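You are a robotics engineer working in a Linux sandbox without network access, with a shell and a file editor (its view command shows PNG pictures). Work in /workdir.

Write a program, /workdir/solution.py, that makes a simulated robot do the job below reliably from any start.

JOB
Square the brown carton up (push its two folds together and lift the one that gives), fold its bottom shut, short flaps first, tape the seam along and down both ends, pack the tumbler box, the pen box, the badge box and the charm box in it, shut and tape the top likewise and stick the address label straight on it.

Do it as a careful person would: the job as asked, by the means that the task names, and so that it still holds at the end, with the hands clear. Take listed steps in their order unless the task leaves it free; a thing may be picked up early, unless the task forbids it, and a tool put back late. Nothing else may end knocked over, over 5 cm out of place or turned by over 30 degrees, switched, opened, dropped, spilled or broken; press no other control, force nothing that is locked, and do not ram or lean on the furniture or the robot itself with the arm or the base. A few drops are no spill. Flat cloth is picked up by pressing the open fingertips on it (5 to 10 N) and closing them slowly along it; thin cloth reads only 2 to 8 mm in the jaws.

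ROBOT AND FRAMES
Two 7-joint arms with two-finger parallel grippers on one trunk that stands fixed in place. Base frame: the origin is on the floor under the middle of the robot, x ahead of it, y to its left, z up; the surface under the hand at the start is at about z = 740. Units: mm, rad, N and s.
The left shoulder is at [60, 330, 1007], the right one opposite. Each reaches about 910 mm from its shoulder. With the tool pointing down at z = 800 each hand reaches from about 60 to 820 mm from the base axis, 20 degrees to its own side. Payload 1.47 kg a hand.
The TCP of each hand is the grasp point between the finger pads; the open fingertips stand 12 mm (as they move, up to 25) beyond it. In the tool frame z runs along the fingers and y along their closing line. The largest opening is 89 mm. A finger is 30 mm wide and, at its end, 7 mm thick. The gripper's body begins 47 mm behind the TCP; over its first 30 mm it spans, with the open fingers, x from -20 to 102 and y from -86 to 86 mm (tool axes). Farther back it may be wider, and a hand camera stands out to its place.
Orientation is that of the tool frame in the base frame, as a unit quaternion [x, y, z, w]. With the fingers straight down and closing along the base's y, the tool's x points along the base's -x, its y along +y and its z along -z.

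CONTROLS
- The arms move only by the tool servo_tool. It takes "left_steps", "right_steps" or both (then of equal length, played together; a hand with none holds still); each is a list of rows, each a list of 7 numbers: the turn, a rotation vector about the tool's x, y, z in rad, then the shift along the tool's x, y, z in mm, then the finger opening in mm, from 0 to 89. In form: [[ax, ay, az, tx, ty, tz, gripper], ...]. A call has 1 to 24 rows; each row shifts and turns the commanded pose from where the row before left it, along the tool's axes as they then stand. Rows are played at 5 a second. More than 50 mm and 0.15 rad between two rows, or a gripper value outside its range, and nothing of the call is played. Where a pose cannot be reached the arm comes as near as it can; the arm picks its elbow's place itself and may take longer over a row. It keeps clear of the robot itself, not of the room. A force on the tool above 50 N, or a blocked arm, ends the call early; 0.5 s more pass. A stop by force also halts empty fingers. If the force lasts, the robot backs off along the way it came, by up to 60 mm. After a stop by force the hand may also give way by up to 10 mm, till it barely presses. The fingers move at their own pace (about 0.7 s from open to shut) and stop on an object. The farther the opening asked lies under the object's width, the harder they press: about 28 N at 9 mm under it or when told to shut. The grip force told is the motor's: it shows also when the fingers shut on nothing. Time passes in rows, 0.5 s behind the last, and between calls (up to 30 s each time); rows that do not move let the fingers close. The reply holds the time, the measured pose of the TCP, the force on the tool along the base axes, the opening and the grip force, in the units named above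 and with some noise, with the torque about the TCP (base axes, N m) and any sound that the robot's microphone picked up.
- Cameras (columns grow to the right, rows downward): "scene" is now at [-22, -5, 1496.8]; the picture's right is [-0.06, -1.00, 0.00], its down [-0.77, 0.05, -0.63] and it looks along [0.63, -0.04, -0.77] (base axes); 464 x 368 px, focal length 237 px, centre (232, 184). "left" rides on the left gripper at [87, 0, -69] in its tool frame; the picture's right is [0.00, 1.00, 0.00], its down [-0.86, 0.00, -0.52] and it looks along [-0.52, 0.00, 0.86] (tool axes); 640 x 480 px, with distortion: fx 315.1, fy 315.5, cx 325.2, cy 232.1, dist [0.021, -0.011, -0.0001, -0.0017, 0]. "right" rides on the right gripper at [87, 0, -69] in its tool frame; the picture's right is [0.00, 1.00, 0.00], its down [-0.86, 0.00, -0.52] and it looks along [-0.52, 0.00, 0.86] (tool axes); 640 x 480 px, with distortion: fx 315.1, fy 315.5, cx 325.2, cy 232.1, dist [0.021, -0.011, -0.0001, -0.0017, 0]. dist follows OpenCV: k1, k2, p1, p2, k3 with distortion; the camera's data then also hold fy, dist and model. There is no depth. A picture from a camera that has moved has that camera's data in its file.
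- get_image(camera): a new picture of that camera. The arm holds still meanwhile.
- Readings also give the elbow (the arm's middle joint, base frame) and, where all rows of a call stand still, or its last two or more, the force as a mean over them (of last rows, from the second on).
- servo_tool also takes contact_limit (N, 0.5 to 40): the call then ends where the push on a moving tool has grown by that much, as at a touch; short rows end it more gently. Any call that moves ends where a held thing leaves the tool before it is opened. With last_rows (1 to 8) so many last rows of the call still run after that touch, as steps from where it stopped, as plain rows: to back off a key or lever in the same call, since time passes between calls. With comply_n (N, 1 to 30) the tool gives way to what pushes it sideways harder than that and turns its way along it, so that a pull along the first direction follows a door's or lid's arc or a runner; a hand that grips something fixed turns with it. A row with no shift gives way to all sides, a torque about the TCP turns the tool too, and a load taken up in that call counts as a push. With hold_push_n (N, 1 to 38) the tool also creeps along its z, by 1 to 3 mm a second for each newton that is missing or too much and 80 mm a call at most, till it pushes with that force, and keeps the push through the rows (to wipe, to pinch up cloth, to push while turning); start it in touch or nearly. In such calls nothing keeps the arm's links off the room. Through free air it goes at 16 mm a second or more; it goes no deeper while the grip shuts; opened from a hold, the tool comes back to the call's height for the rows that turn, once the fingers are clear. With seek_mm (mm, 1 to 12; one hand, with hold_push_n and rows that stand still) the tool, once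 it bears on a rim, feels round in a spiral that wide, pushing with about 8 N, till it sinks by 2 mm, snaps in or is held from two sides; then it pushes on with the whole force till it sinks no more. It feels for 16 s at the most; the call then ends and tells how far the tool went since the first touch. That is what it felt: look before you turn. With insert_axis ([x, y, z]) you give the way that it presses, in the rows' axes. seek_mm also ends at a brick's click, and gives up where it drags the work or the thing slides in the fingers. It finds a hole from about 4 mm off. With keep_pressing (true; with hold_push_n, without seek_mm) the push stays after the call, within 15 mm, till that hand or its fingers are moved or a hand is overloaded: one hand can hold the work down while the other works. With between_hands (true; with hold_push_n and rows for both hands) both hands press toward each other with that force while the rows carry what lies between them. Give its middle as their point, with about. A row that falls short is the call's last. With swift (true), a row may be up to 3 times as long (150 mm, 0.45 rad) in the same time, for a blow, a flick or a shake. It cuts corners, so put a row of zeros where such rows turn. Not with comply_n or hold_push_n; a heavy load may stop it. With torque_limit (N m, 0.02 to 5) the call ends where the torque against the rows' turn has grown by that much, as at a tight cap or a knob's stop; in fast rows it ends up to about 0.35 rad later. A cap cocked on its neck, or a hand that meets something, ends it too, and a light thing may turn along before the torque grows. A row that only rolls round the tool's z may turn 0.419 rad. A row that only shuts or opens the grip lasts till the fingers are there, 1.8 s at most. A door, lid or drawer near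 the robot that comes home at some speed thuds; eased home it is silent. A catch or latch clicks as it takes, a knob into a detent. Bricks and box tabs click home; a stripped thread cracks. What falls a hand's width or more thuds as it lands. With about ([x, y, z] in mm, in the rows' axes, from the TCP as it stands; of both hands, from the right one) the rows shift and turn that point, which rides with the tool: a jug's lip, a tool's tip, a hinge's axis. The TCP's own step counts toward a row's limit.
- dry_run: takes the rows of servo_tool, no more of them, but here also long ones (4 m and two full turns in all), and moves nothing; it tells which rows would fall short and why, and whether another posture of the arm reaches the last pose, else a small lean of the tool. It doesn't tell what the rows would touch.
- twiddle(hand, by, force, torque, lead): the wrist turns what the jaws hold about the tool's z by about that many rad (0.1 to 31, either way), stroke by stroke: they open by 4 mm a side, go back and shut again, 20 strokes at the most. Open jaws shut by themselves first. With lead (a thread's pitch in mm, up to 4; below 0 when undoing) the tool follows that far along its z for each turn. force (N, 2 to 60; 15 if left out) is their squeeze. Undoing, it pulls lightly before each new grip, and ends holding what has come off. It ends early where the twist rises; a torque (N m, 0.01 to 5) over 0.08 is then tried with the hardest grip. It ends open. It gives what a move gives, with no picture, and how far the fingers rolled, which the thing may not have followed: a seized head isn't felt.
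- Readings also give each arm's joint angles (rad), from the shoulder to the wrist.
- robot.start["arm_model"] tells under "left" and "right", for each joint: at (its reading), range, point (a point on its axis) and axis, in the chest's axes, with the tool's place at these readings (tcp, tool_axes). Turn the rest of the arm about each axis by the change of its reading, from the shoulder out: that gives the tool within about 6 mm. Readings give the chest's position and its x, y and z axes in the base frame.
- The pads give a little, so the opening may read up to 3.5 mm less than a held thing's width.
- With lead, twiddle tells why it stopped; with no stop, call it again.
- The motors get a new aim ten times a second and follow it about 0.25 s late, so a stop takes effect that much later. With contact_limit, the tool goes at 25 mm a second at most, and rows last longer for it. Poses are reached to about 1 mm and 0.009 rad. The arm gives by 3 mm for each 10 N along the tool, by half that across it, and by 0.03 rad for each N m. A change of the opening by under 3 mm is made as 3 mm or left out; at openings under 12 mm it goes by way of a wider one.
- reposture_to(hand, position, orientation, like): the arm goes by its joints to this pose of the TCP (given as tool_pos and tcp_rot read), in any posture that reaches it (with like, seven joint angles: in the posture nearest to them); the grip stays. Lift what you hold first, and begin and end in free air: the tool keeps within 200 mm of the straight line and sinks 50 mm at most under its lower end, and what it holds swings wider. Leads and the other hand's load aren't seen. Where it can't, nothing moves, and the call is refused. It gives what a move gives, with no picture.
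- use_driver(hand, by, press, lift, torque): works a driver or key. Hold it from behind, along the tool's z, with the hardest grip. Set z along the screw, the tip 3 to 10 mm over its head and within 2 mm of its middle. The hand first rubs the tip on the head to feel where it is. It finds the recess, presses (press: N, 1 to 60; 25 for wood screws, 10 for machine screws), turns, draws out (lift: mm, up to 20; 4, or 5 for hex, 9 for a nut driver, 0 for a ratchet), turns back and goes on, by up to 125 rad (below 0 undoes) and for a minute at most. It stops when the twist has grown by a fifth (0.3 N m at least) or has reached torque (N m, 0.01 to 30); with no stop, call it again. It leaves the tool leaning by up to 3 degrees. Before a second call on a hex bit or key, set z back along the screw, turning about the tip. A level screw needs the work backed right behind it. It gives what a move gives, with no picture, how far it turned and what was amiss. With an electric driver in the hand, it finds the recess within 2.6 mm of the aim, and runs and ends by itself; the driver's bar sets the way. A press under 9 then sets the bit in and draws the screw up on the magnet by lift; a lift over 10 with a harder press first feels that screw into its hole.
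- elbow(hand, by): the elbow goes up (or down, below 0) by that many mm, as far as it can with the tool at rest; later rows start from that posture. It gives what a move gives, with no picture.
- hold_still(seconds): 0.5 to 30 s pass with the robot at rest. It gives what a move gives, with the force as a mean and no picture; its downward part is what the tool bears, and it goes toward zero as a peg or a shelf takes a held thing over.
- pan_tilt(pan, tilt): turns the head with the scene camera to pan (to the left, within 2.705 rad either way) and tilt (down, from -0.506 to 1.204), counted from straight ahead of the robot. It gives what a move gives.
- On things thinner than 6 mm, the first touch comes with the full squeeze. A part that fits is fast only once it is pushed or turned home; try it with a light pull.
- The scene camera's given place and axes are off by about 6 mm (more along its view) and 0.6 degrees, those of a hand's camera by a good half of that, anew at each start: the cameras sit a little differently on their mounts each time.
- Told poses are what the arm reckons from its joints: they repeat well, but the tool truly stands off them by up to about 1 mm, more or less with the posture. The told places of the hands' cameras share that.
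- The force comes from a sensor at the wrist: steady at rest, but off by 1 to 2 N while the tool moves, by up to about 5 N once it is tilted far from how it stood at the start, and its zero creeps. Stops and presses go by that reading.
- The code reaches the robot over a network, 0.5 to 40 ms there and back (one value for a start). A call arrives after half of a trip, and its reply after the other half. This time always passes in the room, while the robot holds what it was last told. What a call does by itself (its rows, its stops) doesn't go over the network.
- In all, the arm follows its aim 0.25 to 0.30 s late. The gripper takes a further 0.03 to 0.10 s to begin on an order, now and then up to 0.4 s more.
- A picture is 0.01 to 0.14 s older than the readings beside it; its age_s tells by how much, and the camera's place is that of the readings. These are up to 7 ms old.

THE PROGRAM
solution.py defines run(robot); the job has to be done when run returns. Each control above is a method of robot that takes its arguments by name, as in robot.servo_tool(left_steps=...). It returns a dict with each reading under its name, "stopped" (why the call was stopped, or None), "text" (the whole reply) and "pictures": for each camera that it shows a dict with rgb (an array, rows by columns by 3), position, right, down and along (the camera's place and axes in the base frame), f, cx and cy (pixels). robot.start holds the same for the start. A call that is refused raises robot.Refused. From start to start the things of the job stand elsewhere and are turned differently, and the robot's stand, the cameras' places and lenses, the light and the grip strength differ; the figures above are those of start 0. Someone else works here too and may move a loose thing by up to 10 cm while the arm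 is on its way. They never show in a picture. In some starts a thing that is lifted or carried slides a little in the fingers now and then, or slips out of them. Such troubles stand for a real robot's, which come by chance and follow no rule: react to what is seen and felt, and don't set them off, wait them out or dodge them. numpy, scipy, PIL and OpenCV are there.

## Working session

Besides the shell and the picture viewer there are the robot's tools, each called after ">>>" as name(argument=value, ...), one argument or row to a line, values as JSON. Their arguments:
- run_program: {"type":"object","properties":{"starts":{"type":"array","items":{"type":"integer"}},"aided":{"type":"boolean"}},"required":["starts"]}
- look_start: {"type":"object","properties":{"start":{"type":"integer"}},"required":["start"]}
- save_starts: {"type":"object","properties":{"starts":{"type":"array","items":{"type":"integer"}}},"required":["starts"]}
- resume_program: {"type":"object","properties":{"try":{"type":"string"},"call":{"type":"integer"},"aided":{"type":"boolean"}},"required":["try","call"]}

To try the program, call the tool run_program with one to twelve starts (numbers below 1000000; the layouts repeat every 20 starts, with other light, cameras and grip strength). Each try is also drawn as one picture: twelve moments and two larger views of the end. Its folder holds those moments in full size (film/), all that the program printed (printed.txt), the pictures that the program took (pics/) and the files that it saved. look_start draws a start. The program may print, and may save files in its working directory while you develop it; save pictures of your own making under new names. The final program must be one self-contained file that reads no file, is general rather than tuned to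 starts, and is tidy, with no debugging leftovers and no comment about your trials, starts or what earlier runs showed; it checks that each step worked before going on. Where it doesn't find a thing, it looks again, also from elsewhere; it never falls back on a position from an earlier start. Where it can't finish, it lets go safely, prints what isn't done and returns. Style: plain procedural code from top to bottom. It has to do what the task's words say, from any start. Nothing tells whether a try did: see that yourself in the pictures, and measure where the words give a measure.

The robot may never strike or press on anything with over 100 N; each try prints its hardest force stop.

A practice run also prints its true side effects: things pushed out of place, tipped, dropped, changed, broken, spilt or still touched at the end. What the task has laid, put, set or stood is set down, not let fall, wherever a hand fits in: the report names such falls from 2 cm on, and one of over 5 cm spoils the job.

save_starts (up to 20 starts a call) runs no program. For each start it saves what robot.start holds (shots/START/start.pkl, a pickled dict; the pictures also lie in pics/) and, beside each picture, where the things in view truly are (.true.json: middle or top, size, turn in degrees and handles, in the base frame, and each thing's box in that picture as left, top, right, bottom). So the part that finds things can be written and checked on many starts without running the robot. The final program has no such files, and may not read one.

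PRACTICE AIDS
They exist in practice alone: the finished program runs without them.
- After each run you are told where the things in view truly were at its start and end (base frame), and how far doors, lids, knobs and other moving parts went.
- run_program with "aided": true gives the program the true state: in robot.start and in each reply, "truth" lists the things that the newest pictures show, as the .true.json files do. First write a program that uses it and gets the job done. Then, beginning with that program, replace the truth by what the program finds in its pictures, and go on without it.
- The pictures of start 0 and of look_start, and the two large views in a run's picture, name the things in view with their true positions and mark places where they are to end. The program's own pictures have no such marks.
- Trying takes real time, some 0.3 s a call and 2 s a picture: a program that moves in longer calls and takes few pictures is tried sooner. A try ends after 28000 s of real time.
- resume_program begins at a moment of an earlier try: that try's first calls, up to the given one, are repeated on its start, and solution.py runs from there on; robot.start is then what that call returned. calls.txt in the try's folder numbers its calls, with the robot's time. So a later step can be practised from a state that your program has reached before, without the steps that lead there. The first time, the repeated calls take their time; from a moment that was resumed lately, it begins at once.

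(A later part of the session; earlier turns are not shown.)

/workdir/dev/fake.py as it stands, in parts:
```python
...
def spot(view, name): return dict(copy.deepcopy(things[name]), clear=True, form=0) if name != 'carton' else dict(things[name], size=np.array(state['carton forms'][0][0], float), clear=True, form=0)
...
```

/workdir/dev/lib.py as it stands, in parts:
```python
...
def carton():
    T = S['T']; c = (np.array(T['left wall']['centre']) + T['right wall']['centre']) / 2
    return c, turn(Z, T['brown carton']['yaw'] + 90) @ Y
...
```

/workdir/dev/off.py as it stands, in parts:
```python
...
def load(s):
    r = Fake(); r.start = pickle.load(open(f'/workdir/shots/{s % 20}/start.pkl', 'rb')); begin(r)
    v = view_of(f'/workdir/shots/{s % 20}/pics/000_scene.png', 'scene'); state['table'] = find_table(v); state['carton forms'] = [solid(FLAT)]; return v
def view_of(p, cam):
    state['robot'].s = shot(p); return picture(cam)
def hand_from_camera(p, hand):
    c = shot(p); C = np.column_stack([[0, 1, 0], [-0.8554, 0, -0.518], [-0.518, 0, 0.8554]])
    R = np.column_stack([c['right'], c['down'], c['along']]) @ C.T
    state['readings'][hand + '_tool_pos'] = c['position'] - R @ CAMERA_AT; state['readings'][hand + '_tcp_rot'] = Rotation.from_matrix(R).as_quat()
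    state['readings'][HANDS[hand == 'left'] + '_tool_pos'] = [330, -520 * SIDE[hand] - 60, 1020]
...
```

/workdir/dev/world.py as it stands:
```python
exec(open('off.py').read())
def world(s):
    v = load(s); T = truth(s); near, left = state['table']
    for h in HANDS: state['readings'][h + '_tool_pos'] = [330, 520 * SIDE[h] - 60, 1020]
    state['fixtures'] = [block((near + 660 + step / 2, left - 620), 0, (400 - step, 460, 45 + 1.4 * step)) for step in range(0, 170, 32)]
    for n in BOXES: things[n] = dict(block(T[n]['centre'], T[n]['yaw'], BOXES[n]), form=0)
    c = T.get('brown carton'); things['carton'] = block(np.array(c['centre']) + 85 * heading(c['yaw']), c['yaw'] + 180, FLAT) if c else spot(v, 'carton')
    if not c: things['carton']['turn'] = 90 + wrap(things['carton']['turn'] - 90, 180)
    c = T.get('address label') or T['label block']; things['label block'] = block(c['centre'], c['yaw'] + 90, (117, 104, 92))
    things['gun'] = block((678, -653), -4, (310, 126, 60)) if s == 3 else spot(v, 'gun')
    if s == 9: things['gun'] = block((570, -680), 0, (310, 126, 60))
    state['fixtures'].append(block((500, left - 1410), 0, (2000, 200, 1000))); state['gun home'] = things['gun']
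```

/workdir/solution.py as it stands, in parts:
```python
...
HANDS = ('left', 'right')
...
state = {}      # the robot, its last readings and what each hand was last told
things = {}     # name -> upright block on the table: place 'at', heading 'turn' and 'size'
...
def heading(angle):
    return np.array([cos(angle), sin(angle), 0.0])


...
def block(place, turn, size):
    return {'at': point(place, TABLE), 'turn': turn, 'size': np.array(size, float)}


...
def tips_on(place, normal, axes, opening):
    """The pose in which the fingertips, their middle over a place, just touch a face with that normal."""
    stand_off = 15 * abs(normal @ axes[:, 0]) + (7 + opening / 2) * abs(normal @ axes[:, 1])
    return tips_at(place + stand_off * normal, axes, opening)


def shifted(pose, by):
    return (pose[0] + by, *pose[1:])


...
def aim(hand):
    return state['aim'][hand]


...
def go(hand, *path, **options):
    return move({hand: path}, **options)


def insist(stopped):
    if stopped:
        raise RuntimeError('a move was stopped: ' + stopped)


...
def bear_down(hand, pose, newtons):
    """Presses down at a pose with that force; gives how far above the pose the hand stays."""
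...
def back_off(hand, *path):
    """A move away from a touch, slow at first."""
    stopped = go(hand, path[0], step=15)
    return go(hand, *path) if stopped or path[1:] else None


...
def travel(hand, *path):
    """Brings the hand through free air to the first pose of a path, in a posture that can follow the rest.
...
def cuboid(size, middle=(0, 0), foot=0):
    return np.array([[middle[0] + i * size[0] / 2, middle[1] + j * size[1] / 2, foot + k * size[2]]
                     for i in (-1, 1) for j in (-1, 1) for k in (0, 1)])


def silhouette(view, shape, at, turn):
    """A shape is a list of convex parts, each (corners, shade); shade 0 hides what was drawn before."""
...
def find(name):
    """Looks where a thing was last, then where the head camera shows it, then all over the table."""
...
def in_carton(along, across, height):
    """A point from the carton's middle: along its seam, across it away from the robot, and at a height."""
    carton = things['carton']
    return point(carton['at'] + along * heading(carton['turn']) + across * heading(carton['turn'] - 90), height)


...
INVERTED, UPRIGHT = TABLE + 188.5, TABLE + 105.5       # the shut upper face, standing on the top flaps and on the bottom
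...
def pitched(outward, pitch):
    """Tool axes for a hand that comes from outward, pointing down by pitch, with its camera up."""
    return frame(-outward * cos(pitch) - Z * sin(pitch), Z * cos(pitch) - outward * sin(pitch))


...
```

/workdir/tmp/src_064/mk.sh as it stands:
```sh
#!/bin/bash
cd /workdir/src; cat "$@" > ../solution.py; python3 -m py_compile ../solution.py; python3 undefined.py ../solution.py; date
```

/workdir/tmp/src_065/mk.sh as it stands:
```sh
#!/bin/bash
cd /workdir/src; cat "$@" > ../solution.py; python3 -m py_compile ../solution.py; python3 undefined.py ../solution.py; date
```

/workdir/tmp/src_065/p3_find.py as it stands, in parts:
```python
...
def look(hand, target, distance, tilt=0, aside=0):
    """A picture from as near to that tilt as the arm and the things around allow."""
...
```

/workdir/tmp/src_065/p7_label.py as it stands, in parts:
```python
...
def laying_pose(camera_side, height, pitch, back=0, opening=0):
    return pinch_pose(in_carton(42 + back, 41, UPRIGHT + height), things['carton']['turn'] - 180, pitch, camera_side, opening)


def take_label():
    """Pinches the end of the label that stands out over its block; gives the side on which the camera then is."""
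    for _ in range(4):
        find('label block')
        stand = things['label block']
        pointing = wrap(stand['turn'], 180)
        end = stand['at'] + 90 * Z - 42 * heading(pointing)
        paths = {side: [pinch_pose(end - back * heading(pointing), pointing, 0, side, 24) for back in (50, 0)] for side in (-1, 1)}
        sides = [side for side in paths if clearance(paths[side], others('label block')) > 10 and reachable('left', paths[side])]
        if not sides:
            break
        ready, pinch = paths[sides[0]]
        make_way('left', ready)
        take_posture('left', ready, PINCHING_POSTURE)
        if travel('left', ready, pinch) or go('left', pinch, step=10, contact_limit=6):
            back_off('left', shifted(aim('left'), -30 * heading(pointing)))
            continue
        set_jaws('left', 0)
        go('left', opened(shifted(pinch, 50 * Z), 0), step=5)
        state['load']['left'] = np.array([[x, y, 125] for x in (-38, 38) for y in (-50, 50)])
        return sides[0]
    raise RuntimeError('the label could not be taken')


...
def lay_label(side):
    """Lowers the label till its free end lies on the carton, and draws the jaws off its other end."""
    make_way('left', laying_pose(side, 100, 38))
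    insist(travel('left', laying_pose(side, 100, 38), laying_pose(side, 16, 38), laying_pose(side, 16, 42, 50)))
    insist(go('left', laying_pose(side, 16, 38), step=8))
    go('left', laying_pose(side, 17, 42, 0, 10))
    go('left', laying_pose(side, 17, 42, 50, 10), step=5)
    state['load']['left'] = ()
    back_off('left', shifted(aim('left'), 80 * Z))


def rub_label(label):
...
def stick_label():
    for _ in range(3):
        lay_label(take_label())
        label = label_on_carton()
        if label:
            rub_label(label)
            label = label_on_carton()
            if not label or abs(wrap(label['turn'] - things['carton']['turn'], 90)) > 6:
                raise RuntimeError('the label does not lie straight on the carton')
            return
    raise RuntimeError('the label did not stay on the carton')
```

```bash
cd /workdir/src; cat p6_tape.py; grep -n -A6 "def pitched\|def in_carton" p*.py
```

```text
# ---------------------------------------------------------------- taping

GUN_TILT = 43       # of the fingers from the normal of the gun's side; the handle then rests against the palm
GRIPPING_POSTURE = np.array([-0.6, -0.3, 0.1, 2.4, 0.9, 0.7, 1.7])
TAPING_POSTURE = np.array([1.6, -1.6, -1.45, 1.5, -0.5, 1.2, -0.25])       # the elbow out to the right
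BRIDGING_POSTURE = np.array([0.7, 0.2, 0.15, 1.9, 0.15, 0.5, -0.3])        # the left elbow high, clear of the right wrist
ROLLER = 11         # its radius
PUSH = 10           # on the roller


def gun_pose(roller, ahead, up):
    """The hand on the gun's handle, from the roller's place, the way that the gun points, and the side of its roll."""
    side = np.cross(ahead, up)
    return roller - 187 * ahead + 33.5 * up + side, frame(ahead * sin(GUN_TILT) - side * cos(GUN_TILT), -ahead), 0


def resting_gun_pose(gun):
    ahead, up = heading(gun['turn']), heading(gun['turn'] + 90)
    return gun_pose(gun['at'] + 141.5 * ahead - 50.5 * up + 31.5 * Z, ahead, up)


def carrying_pose():
    """The gun still on its side, high up to the right of the carton."""
    return gun_pose(np.array([640, -600, 1020]), X, Y)


def taping_pose(along, height, angle):
    """The roller at a place over the seam, with the gun at an angle to the seam."""
    seam = heading(things['carton']['turn'])
    ahead = -seam * cos(angle) - Z * sin(angle)
    return gun_pose(in_carton(along, 0, height) - state['slide'] * ahead, ahead, Z * cos(angle) - seam * sin(angle))


def hovering_pose(top, angle):
    """The gun well above the right end of the carton, turned about the grip."""
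    return taping_pose(-170 - 190 * cos(angle + 10), top + 260 - 190 * sin(angle + 10), angle)


def taping_stages(top):
    """The roller's way up the right end, along the seam and down the left end: place, height, gun angle, face's slope.

    The gun points into each face, since a push across it would pry the jaws open.
    """
    end = LENGTH / 2 + ROLLER
    return ([(-end, top - depth, 143, 180) for depth in (42, 31, 20, 8)]
            + [(along, top + ROLLER, np.interp(along, [-120, 0, 120], [108, 88, 50]), 90) for along in np.linspace(-114, 114, 11)]
            + [(end, top - depth, 12, 0) for depth in (6, 18, 30, 42)])


def approach_path(top):
    along, height, angle, _ = taping_stages(top)[0]
    return [hovering_pose(top, angle), taping_pose(along - 30, top + 50, angle), taping_pose(along - 30, height, angle)]


def leaving_path(top, along, height, angle):
    """Off the face that the roller is on, and up. A level gun would bring the wrist against the left shoulder."""
    away = np.sign(along) * (height < top)
    return [taping_pose(along + 12 * away, height + 15 * (not away), angle), taping_pose(along + 12 * away, top + 45, max(angle, 35))]


def stroke_path(top):
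    stages = [stage[:3] for stage in taping_stages(top)]
    return approach_path(top) + [taping_pose(*stage) for stage in stages] + leaving_path(top, *stages[-1])


def has_gun():
    """A twist can wedge the handle, so that the jaws stand wider than it is."""
    return 18 < reading('right', 'width') < 45 and reading('right', 'finger_force') > 8


def butt_pose(gun, camera_side, lean, rise=0):
    """The hand on the butt of a gun that rests on its nose at an angle rise. The fingers point toward the nose by lean."""
    ahead, up = heading(gun['turn']), heading(gun['turn'] + 90 - 180 * gun['form'])
    grip = spin(np.cross(Z, ahead), rise) @ (33 * Z - (262 + rise / 4) * ahead)
    return gun['at'] + 150 * ahead - 16 * up + grip, frame(ahead * sin(lean) - Z * cos(lean), camera_side * ahead), 0


def gun_lane():
    """Where a gun that lay badly is put straight, clear of the carton and of the table's edges."""
    near, left = state['table']
    return dict(block((max(560, near + 270), max(-620, left - 1060)), 0, state['gun home']['size']), form=0)


def is_handy(path):
    """Whether the right hand gets along a path at the gun, with the arm neither stretched nor folded up."""
    return (all(270 < stretch('right', pose) < 695 for pose in path)
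            and clearance(filled_in(path), others('gun')) > 8 + 10 * state['touches'].count('gun') and reachable('right', path))


def flip_gun(side):
    """Lifts the gun by its butt, swings it past plumb and lays it down over its nose, on its other side.

    The hand draws back as it sinks, or the nose would stub on the table.
    """
    lane = gun_lane()
    things.pop('gun')
    state['load']['right'] = np.vstack([cuboid((70, 130, 285)) @ spin(Y, -side * angle) for angle in (0, 25, 50)])
    go('right', raised('right', aim('right'), TABLE + 340), step=12)
    arc = [shifted(butt_pose(lane, -side, np.interp(rise, [0, 70], [25, 70]), rise), np.interp(rise, [40, 80], [-40, 40]) * X)
           for rise in range(80, -1, -10)]
    if has_gun():
        insist(travel('right', shifted(arc[0], 50 * Z), *arc) and has_gun())
    for pose in arc:
        for drawn_back in (0,) if pose is arc[-1] else (0, 15, 30):
            if not has_gun() or not go('right', shifted(pose, -drawn_back * X), step=10, twist=4, contact_limit=15):
                break
    things['gun'] = lane


def turn_gun_round():
    """Takes a gun that lies badly by its butt, and flips it or draws it straight. One out of reach is slid nearer first."""
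    gun, lane = things['gun'], gun_lane()
    for lean, side in itertools.product((40, 15, -10, -30), (-1, 1)):
        grip, flip = opened(butt_pose(gun, side, lean), 56), gun['form'] and lean == 40
        drawn = [dict(gun, at=lane['at'], turn=turn) for turn in np.linspace(wrap(gun['turn']), 0, 7)]
        onward = [raised('right', grip, TABLE + 340)] if flip else [butt_pose(stage, side, lean) for stage in drawn]
        path = [over(grip), grip, *onward]
        if is_handy(path):
            break
    else:
        way = lane['at'] - gun['at']
        return slide('gun', [way * min(1, most / np.linalg.norm(way)) for most in (160, 80)], 10)
    insist(travel('right', *path))
    found = match(picture('right'), 'gun', [forms_of('gun')[gun['form']][1]], gun['at'], [gun['turn']])
    if found['seen'] > 0.5 and np.linalg.norm(found['at'] - gun['at']) < 20:
        grip = opened(butt_pose(dict(gun, at=found['at'], turn=found['turn']), side, lean), 56)
    if go('right', over(grip), grip, contact_limit=8):
        state['touches'].append('gun')
    else:
        set_jaws('right', 0)
    if has_gun() and flip:
        flip_gun(side)
    elif has_gun():
        go('right', *onward, step=12, twist=5, contact_limit=15)
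        things['gun'] = drawn[-1]
    release('right', 56)
    back_off('right', over(aim('right')))


def tip_gun_over(view):
    """Draws a gun that stands on its edge over by the top of its roll, which is sought at both ends of the handle."""
    handle = things['gun']
    ahead = max(heading(handle['turn']), -heading(handle['turn']), key=lambda way: sample(
        view, coloured(view, 'tape'), handle['at'] + 70 * Z + np.linspace(80, 130, 12)[:, None] * way).sum())
    middle = handle['at'] + 115 * ahead
    for way in (np.cross(ahead, Z), np.cross(Z, ahead)):
        if on_table(middle + 90 * way) and gaps((middle + 70 * way + 20 * Z)[None], others('gun'))[0] > 15:
            things['gun'] = block(middle + 14 * way, bearing(ahead), (100, 30, 108))
            return slide('gun', [65 * way - 9 * Z], 8)
    raise RuntimeError('there is no room to lay the tape gun on its side')


def take_gun():
    """Grips the gun by its handle, coming down behind the roll, and lifts it."""
    for _ in range(8):
        view = find('gun')
        gun = things['gun']
        if gun['form'] == 2:
            tip_gun_over(view)
            continue
        rest = opened(resting_gun_pose(gun), 56)
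        ready = shifted(over(rest, 20), 125 * Z)
        path = [ready, rest, raised('right', rest, 1000), carrying_pose()]
        if not is_home(gun) and (gun['form'] or not is_handy(path)):
            turn_gun_round()
            continue
        swing_like('right', carrying_pose(), GRIPPING_POSTURE)
        insist(travel('right', *path))
        found = match(picture('right'), 'gun', [forms_of('gun')[0][1]], gun['at'], [gun['turn']])
        if found['seen'] < 0.15 or np.linalg.norm(found['at'] - gun['at']) > 20:
            continue
        if not (go('right', shifted(ready, -85 * Z), step=25) or go('right', over(rest, 20), rest, contact_limit=8)):
            set_jaws('right', 0)
            if holds('right', 23) and not go('right', shifted(aim('right'), 50 * Z), step=8) and holds('right', 23):
                body = np.vstack([points_of(part) for part in parts_of('gun', things.pop('gun'))])
                state['load']['right'], state['slide'] = (body - rest[0]) @ rest[1], 0
                return
        set_jaws('right', 56)
        back_off('right', over(aim('right'), 20), ready)
    raise RuntimeError('the tape gun could not be picked up')


def lay_gun_down():
    """Lays the gun at its own place, if it is still in the hand."""
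    rest = resting_gun_pose(state['gun home'])
    if has_gun():
        swing_like('right', carrying_pose(), GRIPPING_POSTURE)
        above = [raised('right', rest, 1000), shifted(rest, 60 * Z)]
        stopped = travel('right', *above, rest) or go('right', above[1], step=30)
        insist(has_gun() and stopped)
    if has_gun():
        lower('right', rest)
    release('right', 56)
    things['gun'] = state['gun home']
    back_off('right', over(aim('right'), 20), raised('right', over(aim('right'), 20), 950))


def is_home(gun):
    home = state['gun home']
    return gun['form'] == 0 and np.linalg.norm(gun['at'] - home['at']) < 25 and abs(wrap(gun['turn'] - home['turn'])) < 15


def keep_gun_at_home():
    """Looks whether the gun lies where it belongs, and brings it there if it slipped from the hand."""
    for _ in range(4):
        find('gun')
        if is_home(things['gun']):
            return
        take_gun()
        lay_gun_down()
    raise RuntimeError('the tape gun could not be put back')


def holding_pose(top):
    """The fingertips stand apart; on a single point the carton would swivel under the roller's last push."""
    return tips_on(in_carton(68, 65, top), Z, pitched(heading(things['carton']['turn'] - 40), 35), 30)


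def bridge_flaps(top):
    """The left fingertips press both long flaps shut, one on each side of the seam."""
    seam = heading(things['carton']['turn'])
    path = [tips_on(in_carton(70, 0, top + height), Z, pitched(seam, pitch), 76)
            for height, pitch in ((85, 60), (0, 60), (-5, 48), (-8, 35))]
    make_way('left', *path)
    take_posture('left', path[0], BRIDGING_POSTURE)
    insist(travel('left', *path, holding_pose(top), shifted(holding_pose(top), 120 * Z)))
    set_elbow('left', 1300)
    insist(go('left', *path[1:], step=7, twist=4))
    if bear_down('left', shifted(path[-1], 8 * Z), 23) > 7:
        raise RuntimeError('the flaps do not lie flat')


def hold_beside_seam(top):
    """The left fingertips leave the seam to the gun and hold the carton down by its far flap."""
    pose = holding_pose(top)
    back_off('left', shifted(aim('left'), 35 * Z))
    insist(go('left', opened(shifted(pose, 35 * Z), 76), shifted(pose, 25 * Z)))
    bear_down('left', pose, 24)


def push_on(normal):
    return (force('right') - state['tare']) @ normal


def roll(stages, extra):
    """Rolls along one face with an even push. Gives the depth, beyond the arm's give, that this took."""
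    seam = heading(things['carton']['turn'])
    for along, height, angle, slope in stages:
        normal = seam * cos(slope) + Z * sin(slope)
        give = 0.7 + 1.1 * sin(angle + 10 - slope) ** 2       # mm per N
        state['roller at'] = along, height, angle
        for _ in range(5):
            insist(go('right', shifted(taping_pose(along, height, angle), -(PUSH * give + extra) * normal), step=6, twist=3))
            missing = PUSH - push_on(normal)
            if reading('right', 'width') > 23.5:
                missing = min(missing, 0)
            extra += 0.7 * missing * give
            if abs(extra) > 20 or reading('right', 'width') > 28:
                raise RuntimeError('the gun or the carton has shifted')
            if missing < 1.5:
                break
    return extra


def allow_for_slide(extra):
    """A roller that meets the carton early shows that the gun has slid forward in the jaws."""
    early = max(0, -3 - extra)
    state['slide'] += early
    if state['slide'] > 28:
        raise RuntimeError('the gun has slid too far in the jaws')
    return extra + early


def check_tape_runs():
    """The tape does not take under a roller that stands askew."""
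    if 'rip' not in state['sounds']:
        raise RuntimeError('no tape comes off the roll')
    state['sounds'] = [sound for sound in state['sounds'] if sound != 'rip']


def round_corner(along, height, angle):
    """Carries the last push on toward an edge, so that the roller goes over it by itself."""
    pressed = aim('right')[0] - taping_pose(*state['roller at'])[0]
    state['roller at'] = along, height, angle
    insist(go('right', shifted(taping_pose(along, height, angle), pressed), step=4, twist=3))


def poise_gun(top):
    """Brings the gun over the right end, in the posture in which the arm can make the whole stroke."""
    hover = approach_path(top)[0]
    entry = shifted(hover, np.array([0, -120, 0]))
    insist(go('right', raised('right', aim('right'), 1000), carrying_pose(), step=30))
    if not swing_like('right', entry, TAPING_POSTURE):
        insist(change_posture('right', [entry, *stroke_path(top)], []))
    insist(go('right', entry, hover))
    if not has_gun():
        raise RuntimeError('the gun has slipped from the hand')
    set_elbow('right', 1075)
    wait(0.5)
    state['tare'] = force('right')      # the gun's weight, and the sensor's zero at this tilt


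def touch_right_end(top):
    """Comes down beside the right end and feels for it with the roller. Gives how much farther it is than it seemed."""
    along, height, angle, _ = taping_stages(top)[0]
    hover, above, beside = approach_path(top)
    insist(go('right', hover, above, step=25))
    state['roller at'] = along - 30, height, angle
    insist(go('right', beside, contact_limit=7))
    go('right', taping_pose(along + 12, height, angle), step=3, contact_limit=4)
    state['sounds'] = []
    return 3 + (measured('right')[0] - taping_pose(along, height, angle)[0]) @ heading(things['carton']['turn'])


def run_tape(top):
    """The roller comes clear of each edge before it is pushed onto the next face; pushed into an edge it would jam."""
    stages = taping_stages(top)
    roll(stages[:4], allow_for_slide(touch_right_end(top)) - 5)
    for height in range(2, 40, 5):
        round_corner(stages[0][0], top + height, 135)
        if height > ROLLER and push_on(-heading(things['carton']['turn'])) < 2:
            break
    check_tape_runs()
    insist(go('right', taping_pose(stages[4][0], top + max(height, ROLLER + 4), stages[4][2]), step=6, twist=3))
    extra = allow_for_slide(roll(stages[4:10], -2))
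    check_tape_runs()
    hold_beside_seam(top)
    allow_for_slide(roll(stages[10:-4], extra))
    check_tape_runs()
    round_corner(LENGTH / 2 + 6, top + ROLLER, 32)
    along, height, angle, _ = stages[-4]
    insist(go('right', taping_pose(along + 8, top + 3, 22), taping_pose(along + 8, height, angle), step=4, twist=3))
    roll(stages[-4:], -2)
    if 'snap' in state['sounds']:
        raise RuntimeError('the tape parted on the way')


def lift_gun(top):
    """Draws the gun off the carton, which cuts the tape, and takes it back above it, under the left arm."""
    if 'roller at' in state:
        along, height, angle = state.pop('roller at')
        offset = measured('right')[0] - taping_pose(along, height, angle)[0]
        path = [shifted(pose, point(offset, max(0, offset[2]))) for pose in leaving_path(top, along, height, angle)]
        if back_off('right', *path):
            go('right', taping_pose(along + 6 * np.sign(along), top + 60, max(angle, 50)), step=10, twist=4)
        go('right', taping_pose(min(along, -60), top + 90, max(angle, 35)), hovering_pose(top, 60))


def tape_share(view, places):
    """The share of these places in line with the seam at which the tape stands out from the card beside it."""
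    across = heading(things['carton']['turn'] - 90)
    points = np.array([[place + offset * across for offset in (-12, -6, 6, 12, -56, -46, 46, 56)] for place in places])
    saturation, value = (np.median(sample(view, view[key], points).reshape(-1, 2, 4), axis=2) for key in ('saturation', 'value'))
    return np.mean((saturation[:, 0] > saturation[:, 1] + 0.08) | (value[:, 0] > 1.12 * value[:, 1]))


def is_taped(top):
    """Looks at the seam and at both ends."""
    size = (LENGTH, WIDTH, top - TABLE)
    state['carton forms'] = [(size, [(cuboid(size), 1), (cuboid((LENGTH - 20, 56, 0), foot=size[2]), 0)])]
    if tape_share(find_carton(), [in_carton(along, 0, top) for along in range(-110, 111, 10)]) < 0.85:
        state['carton forms'] = [folded_form(top)]
        things['carton']['size'][2] += 60
        return False
    for hand, aside in (('right', 85), ('left', -40)):
        tail = [in_carton(SIDE[hand] * LENGTH / 2, 0, top - depth) for depth in range(12, 41, 4)]
        if tape_share(look(hand, tail[-1], 260, 45, aside), tail) < 0.85:
            return False
    return True


def tape_seam(top):
    """A stroke that was broken off is made again; from the third on, how the tape looks decides alone."""
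    for stroke in range(7):
        persist(bridge_flaps, top)
        things['carton']['size'][2] = top - TABLE
        take_gun()
        try:
            poise_gun(top)
            run_tape(top)
            finished = True
        except RuntimeError as trouble:
            print('A stroke of tape was broken off: %s.' % trouble)
            finished = stroke >= 2
        lift_gun(top)
        lay_gun_down()
        back_off('left', shifted(aim('left'), 100 * Z))
        things['carton']['size'][2] += 60       # flaps that the tape does not hold spring up
        try:
            keep_gun_at_home()
        except RuntimeError as trouble:
            if has_gun():
                raise
            print('The tape gun is not back in its place: %s.' % trouble)
        taped = is_taped(top)
        centre_carton(top)
        if taped and finished:
            return
    raise RuntimeError('the tape does not run along the seam and down both ends')
p4_boxes.py:248:def in_carton(along, across, height):
p4_boxes.py-249-    """A point from the carton's middle: along its seam, across it away from the robot, and at a height."""
p4_boxes.py-250-    carton = things['carton']
p4_boxes.py-251-    return point(carton['at'] + along * heading(carton['turn']) + across * heading(carton['turn'] - 90), height)
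p4_boxes.py-252-
p4_boxes.py-253-
p4_boxes.py-254-def push_to_near_wall():
--
p5_carton.py:285:def pitched(outward, pitch):
p5_carton.py-286-    """Tool axes for a hand that comes from outward, pointing down by pitch, with its camera up."""
p5_carton.py-287-    return frame(-outward * cos(pitch) - Z * sin(pitch), Z * cos(pitch) - outward * sin(pitch))
p5_carton.py-288-
p5_carton.py-289-
p5_carton.py-290-def fold_short_flaps(top):
p5_carton.py-291-    """Both hands bend the short flaps past level and hold them there, so that they stay low."""
```

```bash
cd /workdir; cat src/rs.sh; cat dev/b11.py; cat runs/066_start1008/printed.txt; for s in 1001 1002 1003 1004 1005 1006 1007 1008 1009 1010 1012; do echo $s $(tail -1 runs/066_start$s/calls.txt) $(cat runs/066_start$s/printed.txt | tr '\n' '|' | cut -c1-250); done; ls runs/065_start*/ | grep pkl | head -40; ls -d runs/065*
```

```text
#!/bin/bash
# usage: rs.sh try pklprefix body.py   -> builds a solution.py that goes on from that dump; prints the call number
cd /workdir/src; pk=$(ls ../runs/$1/at$2_*.pkl | head -1)
echo "DUMP = '$(base64 -w0 $pk)'" > ../tmp/dump.py
./mk.sh p[1-8]_*.py d0_debug.py ../tmp/dump.py $3
t=$((10#$2)); grep hold_still ../runs/$1/calls.txt | awk -v t=$t '($2-t)^2<0.6'

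def run(robot):
    begin(robot); restore(robot, DUMP); state['aim'] = {'left': (None, None, 45), 'right': (None, None, 89)}; state['aim'] = {h: measured(h) for h in HANDS}
    name = 'tumbler box'
    def tell(t):
        print(t, 'w%.1f g%.1f' % (reading('left', 'width'), reading('left', 'finger_force')), force('left').round(1), state['readings']['text'].partition('heard')[2][:30].strip())
    def test(grasp, under, goal=None):
        find(name); box = things[name]; grip = grip_on(box, grasp, 22)
        insist(travel('left', *grip_path(box, grasp))); go('left', grip, contact_limit=8)
        set_jaws('left', 56 - under); tell('%s %s shut' % (grasp, under)); wait(1); tell('   wait')
        grip = opened(grip, 56 - under)
        go('left', over(grip, 20), step=7); tell('   lift'); go('left', over(grip, 60)); tell('   high')
        if goal:
            grip = grip_on(goal, grasp, -under); go('left', over(aim('left'), 50)); go('left', shifted(grip, 90 * Z), shifted(grip, 30 * Z)); things[name] = goal
        lower('left', grip); tell('   down'); release('left', 70); back_off('left', over(aim('left')))
    test((0, -15, 55), 2, block((440, 180), 60, BOXES[name]))
    for grasp, under in (((0, 0, 0), 2), ((0, 0, 0), 5), ((0, 0, 0), 9), ((0, 0, 55), 2), ((0, 0, 55), 5), ((0, 0, 0), 30), ((0, 0, 55), 9)):
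        test(grasp, under)
A stroke of tape was broken off: a move was stopped: the right arm fell short.
A stroke of tape was broken off: a move was stopped: the right arm fell short.
The carton is packed, taped and labelled.
1001 557 1113.2 s servo_tool The carton is packed, taped and labelled.|
1002 557 1094.8 s servo_tool The carton is packed, taped and labelled.|
1003 548 1135.8 s servo_tool The carton is packed, taped and labelled.|
1004 540 1061.6 s servo_tool The carton is packed, taped and labelled.|
1005 589 1147.9 s servo_tool The carton is packed, taped and labelled.|
1006 537 1090.5 s servo_tool The carton is packed, taped and labelled.|
1007 503 1024.7 s servo_tool The carton is packed, taped and labelled.|
1008 707 1397.2 s servo_tool A stroke of tape was broken off: a move was stopped: the right arm fell short.|A stroke of tape was broken off: a move was stopped: the right arm fell short.|The carton is packed, taped and labelled.|
1009 517 1017.1 s servo_tool The carton is packed, taped and labelled.|
1010 534 1074.2 s servo_tool The carton is packed, taped and labelled.|
1012 600 1249.7 s servo_tool The carton is packed, taped and labelled.|
at0033_survey.pkl
at0035_choose_work_place.pkl
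at0138_square_up.pkl
at0204_stand_carton.pkl
at0291_fold_flaps.pkl
at0466_tape_seam.pkl
at0515_flip_carton.pkl
at0582_pack.pkl
at0634_pack.pkl
at0670_pack.pkl
at0702_pack.pkl
at0705_pack_boxes.pkl
at0787_fold_flaps.pkl
at0957_tape_seam.pkl
at1117_stick_label.pkl
at0029_survey.pkl
at0031_choose_work_place.pkl
at0172_square_up.pkl
at0238_stand_carton.pkl
at0328_fold_flaps.pkl
at0493_tape_seam.pkl
at0540_flip_carton.pkl
at0577_pack.pkl
at0630_pack.pkl
at0674_pack.pkl
at0706_pack.pkl
at0708_pack_boxes.pkl
at0788_fold_flaps.pkl
at0958_tape_seam.pkl
at1072_stick_label.pkl
at0028_survey.pkl
at0030_choose_work_place.pkl
at0124_square_up.pkl
at0194_stand_carton.pkl
at0285_fold_flaps.pkl
at0460_tape_seam.pkl
at0510_flip_carton.pkl
at0586_pack.pkl
at0642_pack.pkl
at0677_pack.pkl
runs/065_start172
runs/065_start173
runs/065_start174
runs/065_start175
runs/065_start176
runs/065_start177
runs/065_start178
runs/065_start180
runs/065_start181
runs/065_start183
runs/065_start186
runs/065_start199
```

```bash
cd /workdir; cp -r src tmp/src_066; cp solution.py tmp/solution_066.py; python3 - <<'E'
p='src/p7_label.py'; s=open(p).read()
s=s.replace('''    """Pinches the end of the label that stands out over its block; gives the side on which the camera then is."""
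    for _ in range(4):
        find('label block')
        stand = things['label block']
''','''    """Pinches the end of the label that stands out over its block. Gives the camera's side, or None if the block is bare."""
    for _ in range(4):
        view = find('label block')
        stand = things['label block']
        top_face = silhouette(view, [(cuboid((50, 60, 0), foot=90), 1)], stand['at'], stand['turn'])
        if cv2.mean(view['value'], top_face)[0] < 0.55:
            return None
''')
s=s.replace('''    """Lowers the label till its free end lies on the carton, and draws the jaws off its other end."""
''','''    """Lowers the label till its free end lies on the carton. The right hand holds that down while the jaws are drawn off."""
    hold = tips_on(in_carton(-28, 41, UPRIGHT), Z, pitched(-heading(things['carton']['turn']), 45), 14)
''')
s=s.replace('''    go('left', laying_pose(side, 17, 42, 0, 10))
''','''    insist(travel('right', shifted(hold, 80 * Z), hold) or go('right', shifted(hold, 15 * Z), step=20))
    bear_down('right', shifted(hold, -3 * Z), 12)
    go('left', laying_pose(side, 17, 42, 0, 10))
''')
s=s.replace('''    state['load']['left'] = ()
    back_off('left', shifted(aim('left'), 80 * Z))
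''','''    state['load']['left'] = ()
    for hand in HANDS:
        back_off(hand, shifted(aim(hand), 80 * Z))
''')
s=s.replace('''    for _ in range(3):
        lay_label(take_label())
''','''    side = None
    for _ in range(3):
        side = take_label() or side     # a label that is neither on its block nor on the carton still clings to the fingers
        if not side:
            raise RuntimeError('the label is not on its block')
        lay_label(side)
''')
open(p,'w').write(s)
E
cat dev/off.py | head -40; cat dev/all.sh
```

```text
import json, glob, sys, time, pickle, os
for f in sorted(glob.glob('/workdir/src/p[1-8]_*.py')): exec(open(f).read())
np.set_printoptions(precision=1, suppress=True, linewidth=200)
def shot(p):
    c = json.load(open(p[:-4] + '.json')); c['rgb'] = cv2.imread(p)[..., ::-1].copy(); return c
class Fake:
    def get_image(self, camera): return {'pictures': {camera: self.s}}
def load(s):
    r = Fake(); r.start = pickle.load(open(f'/workdir/shots/{s % 20}/start.pkl', 'rb')); begin(r)
    v = view_of(f'/workdir/shots/{s % 20}/pics/000_scene.png', 'scene'); state['table'] = find_table(v); state['carton forms'] = [solid(FLAT)]; return v
def view_of(p, cam):
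    state['robot'].s = shot(p); return picture(cam)
def hand_from_camera(p, hand):
    c = shot(p); C = np.column_stack([[0, 1, 0], [-0.8554, 0, -0.518], [-0.518, 0, 0.8554]])
    R = np.column_stack([c['right'], c['down'], c['along']]) @ C.T
    state['readings'][hand + '_tool_pos'] = c['position'] - R @ CAMERA_AT; state['readings'][hand + '_tcp_rot'] = Rotation.from_matrix(R).as_quat()
    state['readings'][HANDS[hand == 'left'] + '_tool_pos'] = [330, -520 * SIDE[hand] - 60, 1020]
def truth(s):
    return {t['name']: t for f in glob.glob('/workdir/shots/%d/pics/*.true.json' % s) for t in json.load(open(f))['things']}
def overlay(v, shape, at, turn, im=None):
    if im is None: im = np.clip(cv2.cvtColor(cv2.merge([v['hue'], v['saturation'], v['value']]), cv2.COLOR_HSV2BGR) * 200, 0, 255).astype(np.uint8)
    m = silhouette(v, shape, at, turn); im[cv2.morphologyEx(m, cv2.MORPH_GRADIENT, np.ones((2, 2))) > 0] = (0, 0, 255); return im
#!/bin/bash
cd /workdir/dev; export OMP_NUM_THREADS=1; (python3 fake.py 0 1 2 3 4 5 6 7 8 9 > ../tmp/f0.txt 2>&1 &  python3 fake.py 10 11 12 13 14 15 16 17 18 19 > ../tmp/f1.txt 2>&1; wait); cat ../tmp/f0.txt ../tmp/f1.txt | sed 's/The carton is packed, taped and labelled./OK/; s/Not done.*//; s/the \(left\|right\) arm/\1/g; s/change_posture/cp/g' | grep -v "^   sim" | cut -c1-400
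```

```bash
cd /workdir/dev; cat > lb.py <<'E'
exec(open('off.py').read())
import re
def val(s, p, cam):
    load(s); hand_from_camera(p, cam); v = view_of(p, cam); f = spot(v, 'label block')
    if not f: return None
    m = silhouette(v, [(cuboid((50, 60, 0), foot=90), 1)], f['at'], f['turn'])
    return round(cv2.mean(v['value'], m)[0], 2), f['at'][:2].round(), round(f['turn']), f['clear']
for d in sorted(glob.glob('/workdir/runs/06[135]_start*')):
    s = int(d.split('start')[1]); L = re.findall(r'SPOT (v\d+) label block', open(d + '/log.txt').read())
    if len(L) > 1:
        p = d + '/' + L[-1] + '.png'; cam = json.load(open(p[:-4] + '.json'))['camera']
        if cam != 'scene': print(d[-12:], cam, val(s, p, cam))
for n in ('535', '562'): print(n, val(1011, '/workdir/runs/066_start1011/pics/%s_left.png' % n, 'left'))
E
python3 lb.py; grep -n "label" fake.py
```

```text
061_start141 left (1.1, array([731.,  92.]), -2, np.True_)
061_start143 left (0.96, array([711.,  18.]), -18, np.True_)
061_start145 left (1.02, array([571., 188.]), 192, np.True_)
061_start146 left (1.01, array([732., 227.]), -2, np.True_)
061_start147 left (0.97, array([748.,  67.]), 0, np.True_)
061_start149 left (1.02, array([643.,  33.]), 173, np.True_)
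061_start151 left (1.07, array([598.,  74.]), 0, np.True_)
061_start152 left (1.0, array([667.,  33.]), 155, np.True_)
061_start154 left (1.0, array([801.,  79.]), 0, np.True_)
061_start157 left (1.05, array([699.,  20.]), 180, np.True_)
061_start158 left (1.03, array([860., 118.]), -2, np.True_)
061_start159 left (1.02, array([703.,  68.]), -17, np.True_)
065_start172 left (1.0, array([665.,  32.]), -25, np.True_)
065_start173 left (1.01, array([675.,  46.]), 1, np.True_)
065_start174 left (1.0, array([799.,  75.]), 180, np.True_)
065_start175 left (1.02, array([653., 123.]), 0, np.True_)
065_start176 left (0.96, array([702.,  60.]), -5, np.True_)
065_start177 left (1.04, array([699.,  23.]), 1, np.True_)
065_start178 left (1.02, array([854., 117.]), -2, np.True_)
065_start180 left (1.0, array([646.,  77.]), 180, np.True_)
065_start181 left (0.99, array([733.,  95.]), 178, np.True_)
065_start183 left (0.99, array([703.,  15.]), -19, np.True_)
065_start186 left (1.08, array([733., 222.]), 178, np.True_)
065_start199 left (0.98, array([706.,  63.]), 163, np.True_)
535 (0.99, array([604.,  72.]), 1, np.True_)
562 (0.64, array([639.,  25.]), 39, np.True_)
79:def label_on_carton(): look('right', in_carton(0, 0, UPRIGHT), 280); return dict(at=in_carton(0, 41, TABLE), turn=things['carton']['turn'])
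```

```bash
cd /workdir; python3 - <<'E'
p='src/p7_label.py'; s=open(p).read()
s=s.replace('''    """Pinches the end of the label that stands out over its block. Gives the camera's side, or None if the block is bare."""
    for _ in range(4):
        view = find('label block')
        stand = things['label block']
        top_face = silhouette(view, [(cuboid((50, 60, 0), foot=90), 1)], stand['at'], stand['turn'])
        if cv2.mean(view['value'], top_face)[0] < 0.55:
            return None
''','''    """Pinches the end of the label that stands out over its block; gives the side on which the camera then is."""
    for _ in range(4):
        find('label block')
        stand = things['label block']
''')
s=s.replace('''def label_on_carton():
''','''def label_is_on_block():
    stand = things['label block']
    view = look('left', stand['at'] + 90 * Z, 280, 25)
    top_face = silhouette(view, [(cuboid((50, 60, 0), foot=90), 1)], stand['at'], stand['turn'])
    return cv2.mean(view['value'], top_face)[0] > 0.65


def label_on_carton():
''')
s=s.replace('''    side = None
    for _ in range(3):
        side = take_label() or side     # a label that is neither on its block nor on the carton still clings to the fingers
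        if not side:
            raise RuntimeError('the label is not on its block')
        lay_label(side)
''','''    side = take_label()
    for _ in range(3):
        lay_label(side)
''')
s=s.replace('''            return
    raise RuntimeError('the label did not stay''','''            return
        if label_is_on_block():     # otherwise it still clings to a finger, and is laid again
            side = take_label()
    raise RuntimeError('the label did not stay''')
open(p,'w').write(s)
E
tail -50 src/p7_label.py | head -32
cd dev; python3 - <<'E'
exec(open('off.py').read())
load(11)
for n in ('535','562'):
    v=view_of('/workdir/runs/066_start1011/pics/%s_left.png'%n,'left'); print(cv2.mean(v['value'], silhouette(v, [(cuboid((50, 60, 0), foot=90), 1)], np.array([604,72,740.]), 1))[0])
E
time ./all.sh
```

```text
    view = look('right', in_carton(0, 0, UPRIGHT), 280)
    top_face, label = ([(cuboid((*size, 0), foot=UPRIGHT - TABLE), 1)] for size in ((LENGTH - 4, WIDTH - 4), LABEL))
    view['value'] *= silhouette(view, top_face, things['carton']['at'], things['carton']['turn'])      # the table is white too
    found = match(view, 'label', [label], in_carton(0, 41, TABLE), [things['carton']['turn']])
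    return found if found['seen'] > 0.3 and gaps(found['at'][None] + Z, [things['carton']])[0] < 0 else None


def lay_label(side):
    """Lowers the label till its free end lies on the carton. The right hand holds that down while the jaws are drawn off."""
    hold = tips_on(in_carton(-28, 41, UPRIGHT), Z, pitched(-heading(things['carton']['turn']), 45), 14)
    make_way('left', laying_pose(side, 100, 38))
    insist(travel('left', laying_pose(side, 100, 38), laying_pose(side, 16, 38), laying_pose(side, 16, 42, 50)))
    insist(go('left', laying_pose(side, 16, 38), step=8))
    insist(travel('right', shifted(hold, 80 * Z), hold) or go('right', shifted(hold, 15 * Z), step=20))
    bear_down('right', shifted(hold, -3 * Z), 12)
    go('left', laying_pose(side, 17, 42, 0, 10))
    go('left', laying_pose(side, 17, 42, 50, 10), step=5)
    state['load']['left'] = ()
    for hand in HANDS:
        back_off(hand, shifted(aim(hand), 80 * Z))


def rub_label(label):
    """Presses it on all over, from its middle outward."""
    lengthwise = heading(things['carton']['turn'] + wrap(label['turn'] - things['carton']['turn'], 180))
    poses = [tips_on(point(label['at'] + along * lengthwise, UPRIGHT), Z, pitched(lengthwise, 65), opening)
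             for opening in (14, 50) for along in (0, -24, -48, 24, 48)]
    make_way('left', *poses)
    insist(travel('left', shifted(poses[0], 15 * Z), *poses))
    for pose in poses:
        insist(go('left', shifted(pose, 15 * Z)))
        bear_down('left', shifted(pose, -3 * Z), 9)
0.9839171983270895
0.3427291672270388
0: drag r:bad l:cha Pr Pl Pr Pr Pl Pr Pl Pr Pr Pr Pl l:tum r:tum r:pen r:bad r:cha Pr Pl Pr Pr Pr Pl Pl Pl Pl OK
1: Pl drag l:pen Pl Pl Pr Pl Pr Pr Pl Pr Pr Pr Pl l:tum r:tum r:pen r:bad r:cha Pr Pl Pr Pl Pr Pr Pr Pl Pl Pl Pl OK
2: Pl Pr Pr Pl Pl Pl Pr Pr Pr Pl Pl l:tum Pl r:tum Pl l:pen r:pen r:bad r:cha Pr r:cha Pl Pr Pl Pr Pr Pr Pl Pl OK
3: Pr drag l:pen Pl Pl Pr Pr Pl Pr Pr Pr Pl l:pen l:tum Pl Pl r:tum r:pen r:bad r:cha r:cha Pl Pl Pr Pr Pr Pl Pl Pl Pl OK
4: Pl Pr Pl Pr Pl Pr Pl Pr Pr Pr Pl r:tum l:pen Pl r:pen l:bad Pl Pl r:bad r:cha Pr Pl Pl Pr Pr Pr Pl Pl Pl OK
5: drag Pr Pl Pr Pr Pl Pl Pl Pr Pr Pr Pl l:tum r:tum r:pen r:bad l:cha Pl r:cha Pl Pl Pl Pl Pr Pr Pr Pl Pl OK
6: l:pen Pl Pl Pl Pr [travel<fold_long_flaps<persist: right fell short] Pr Pl Pl Pr Pr Pr Pl Pl l:tum r:tum r:pen r:bad Pr l:cha r:cha Pr Pl Pr Pl Pr Pr Pr [take_posture<take_label<stick_label: left fell short] Pl Pl Pl OK
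7: Pr Pl Pl Pr Pr Pr Pl l:tum Pl r:tum r:pen r:bad r:cha Pl Pl Pr Pr Pr Pl Pl Pl Pl OK
8: l:pen Pr Pl Pl Pl Pr Pr Pr Pl Pl l:tum r:tum Pl r:pen r:bad Pr r:cha Pr Pr Pl Pr Pr Pr [take_posture<take_label<stick_label: left fell short] Pl Pl Pl OK
9: Pr Pl Pr Pl Pl Pr Pl Pr Pr Pr Pl r:tum r:pen r:bad l:cha r:cha Pr Pl Pr Pr Pr Pl Pl Pl Pl OK
10: l:pen Pl Pl Pr Pr Pl Pl Pr Pr Pr Pl Pl l:tum Pl r:tum r:pen r:bad r:cha Pr Pl Pl Pr Pr Pr Pl Pl Pl [cp<cp<travel: left fell short] Pl Pl OK
11: drag Pl Pr Pl Pr Pl Pl Pr Pl Pr Pr Pr Pl Pl l:tum Pl r:tum r:pen l:bad r:bad Pr r:cha Pl Pl Pr Pr Pr Pl Pl Pl OK
12: Pr r:cha Pr Pr Pr Pr Pl Pl Pr Pr Pr Pl l:tum Pl Pl r:tum r:pen r:bad Pr r:cha Pl Pl Pr Pr Pr [take_posture<take_label<stick_label: left fell short] Pl Pl [cp<cp<travel: left fell short] Pl OK
13: l:tum r:pen Pl Pr Pr Pr Pl Pl Pr Pr Pr Pl r:tum r:pen r:bad r:cha Pl Pr Pr Pr Pl Pl Pl Pl OK
14: Pl drag l:pen Pr Pl Pr [cp<cp<travel: right fell short] Pr Pl Pr Pr Pr Pl Pl l:tum r:tum Pl r:pen r:bad l:cha Pl Pl r:cha Pl Pl Pr Pr Pr Pl Pl Pl Pl OK
15: drag r:pen Pl Pl Pr Pr Pr Pr Pl Pl Pr Pr Pr Pl Pl l:tum Pl r:tum r:pen r:bad r:cha Pr Pl Pl Pr Pr Pr Pl Pl Pl Pl OK
16: l:bad Pl Pr Pr Pl Pl Pr Pr Pr Pl l:tum r:tum r:pen r:bad r:cha Pr r:cha Pl Pr Pr Pr Pl Pl Pl OK
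17: [cp<cp<travel: left fell short] Pl Pl Pr Pr Pl Pr Pl Pr Pr Pr Pl r:tum r:pen r:bad l:cha r:cha Pl Pl Pr Pr Pr Pl Pl Pl Pl OK
18: drag l:pen Pr Pl Pr Pl Pl Pr Pr Pl Pl Pr Pr Pr Pl Pl l:tum Pl r:tum l:pen r:pen l:bad r:bad r:cha Pr Pl Pr Pl Pr Pr Pr Pl Pl Pl OK
19: Pl Pr Pr [cp<cp<travel: right fell short] Pr Pl Pr Pr Pr Pl l:tum Pl r:tum l:pen r:pen r:bad l:cha Pl r:cha Pl Pl Pr Pr Pr Pl Pl Pl OK
real	4m42.916s
user	9m8.788s
sys	0m0.240s
```

```bash
cd /workdir/src; ./mk.sh p[1-8]_*.py d0_debug.py
```

```text
undefined Spy line 2034
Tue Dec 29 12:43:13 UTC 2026
```

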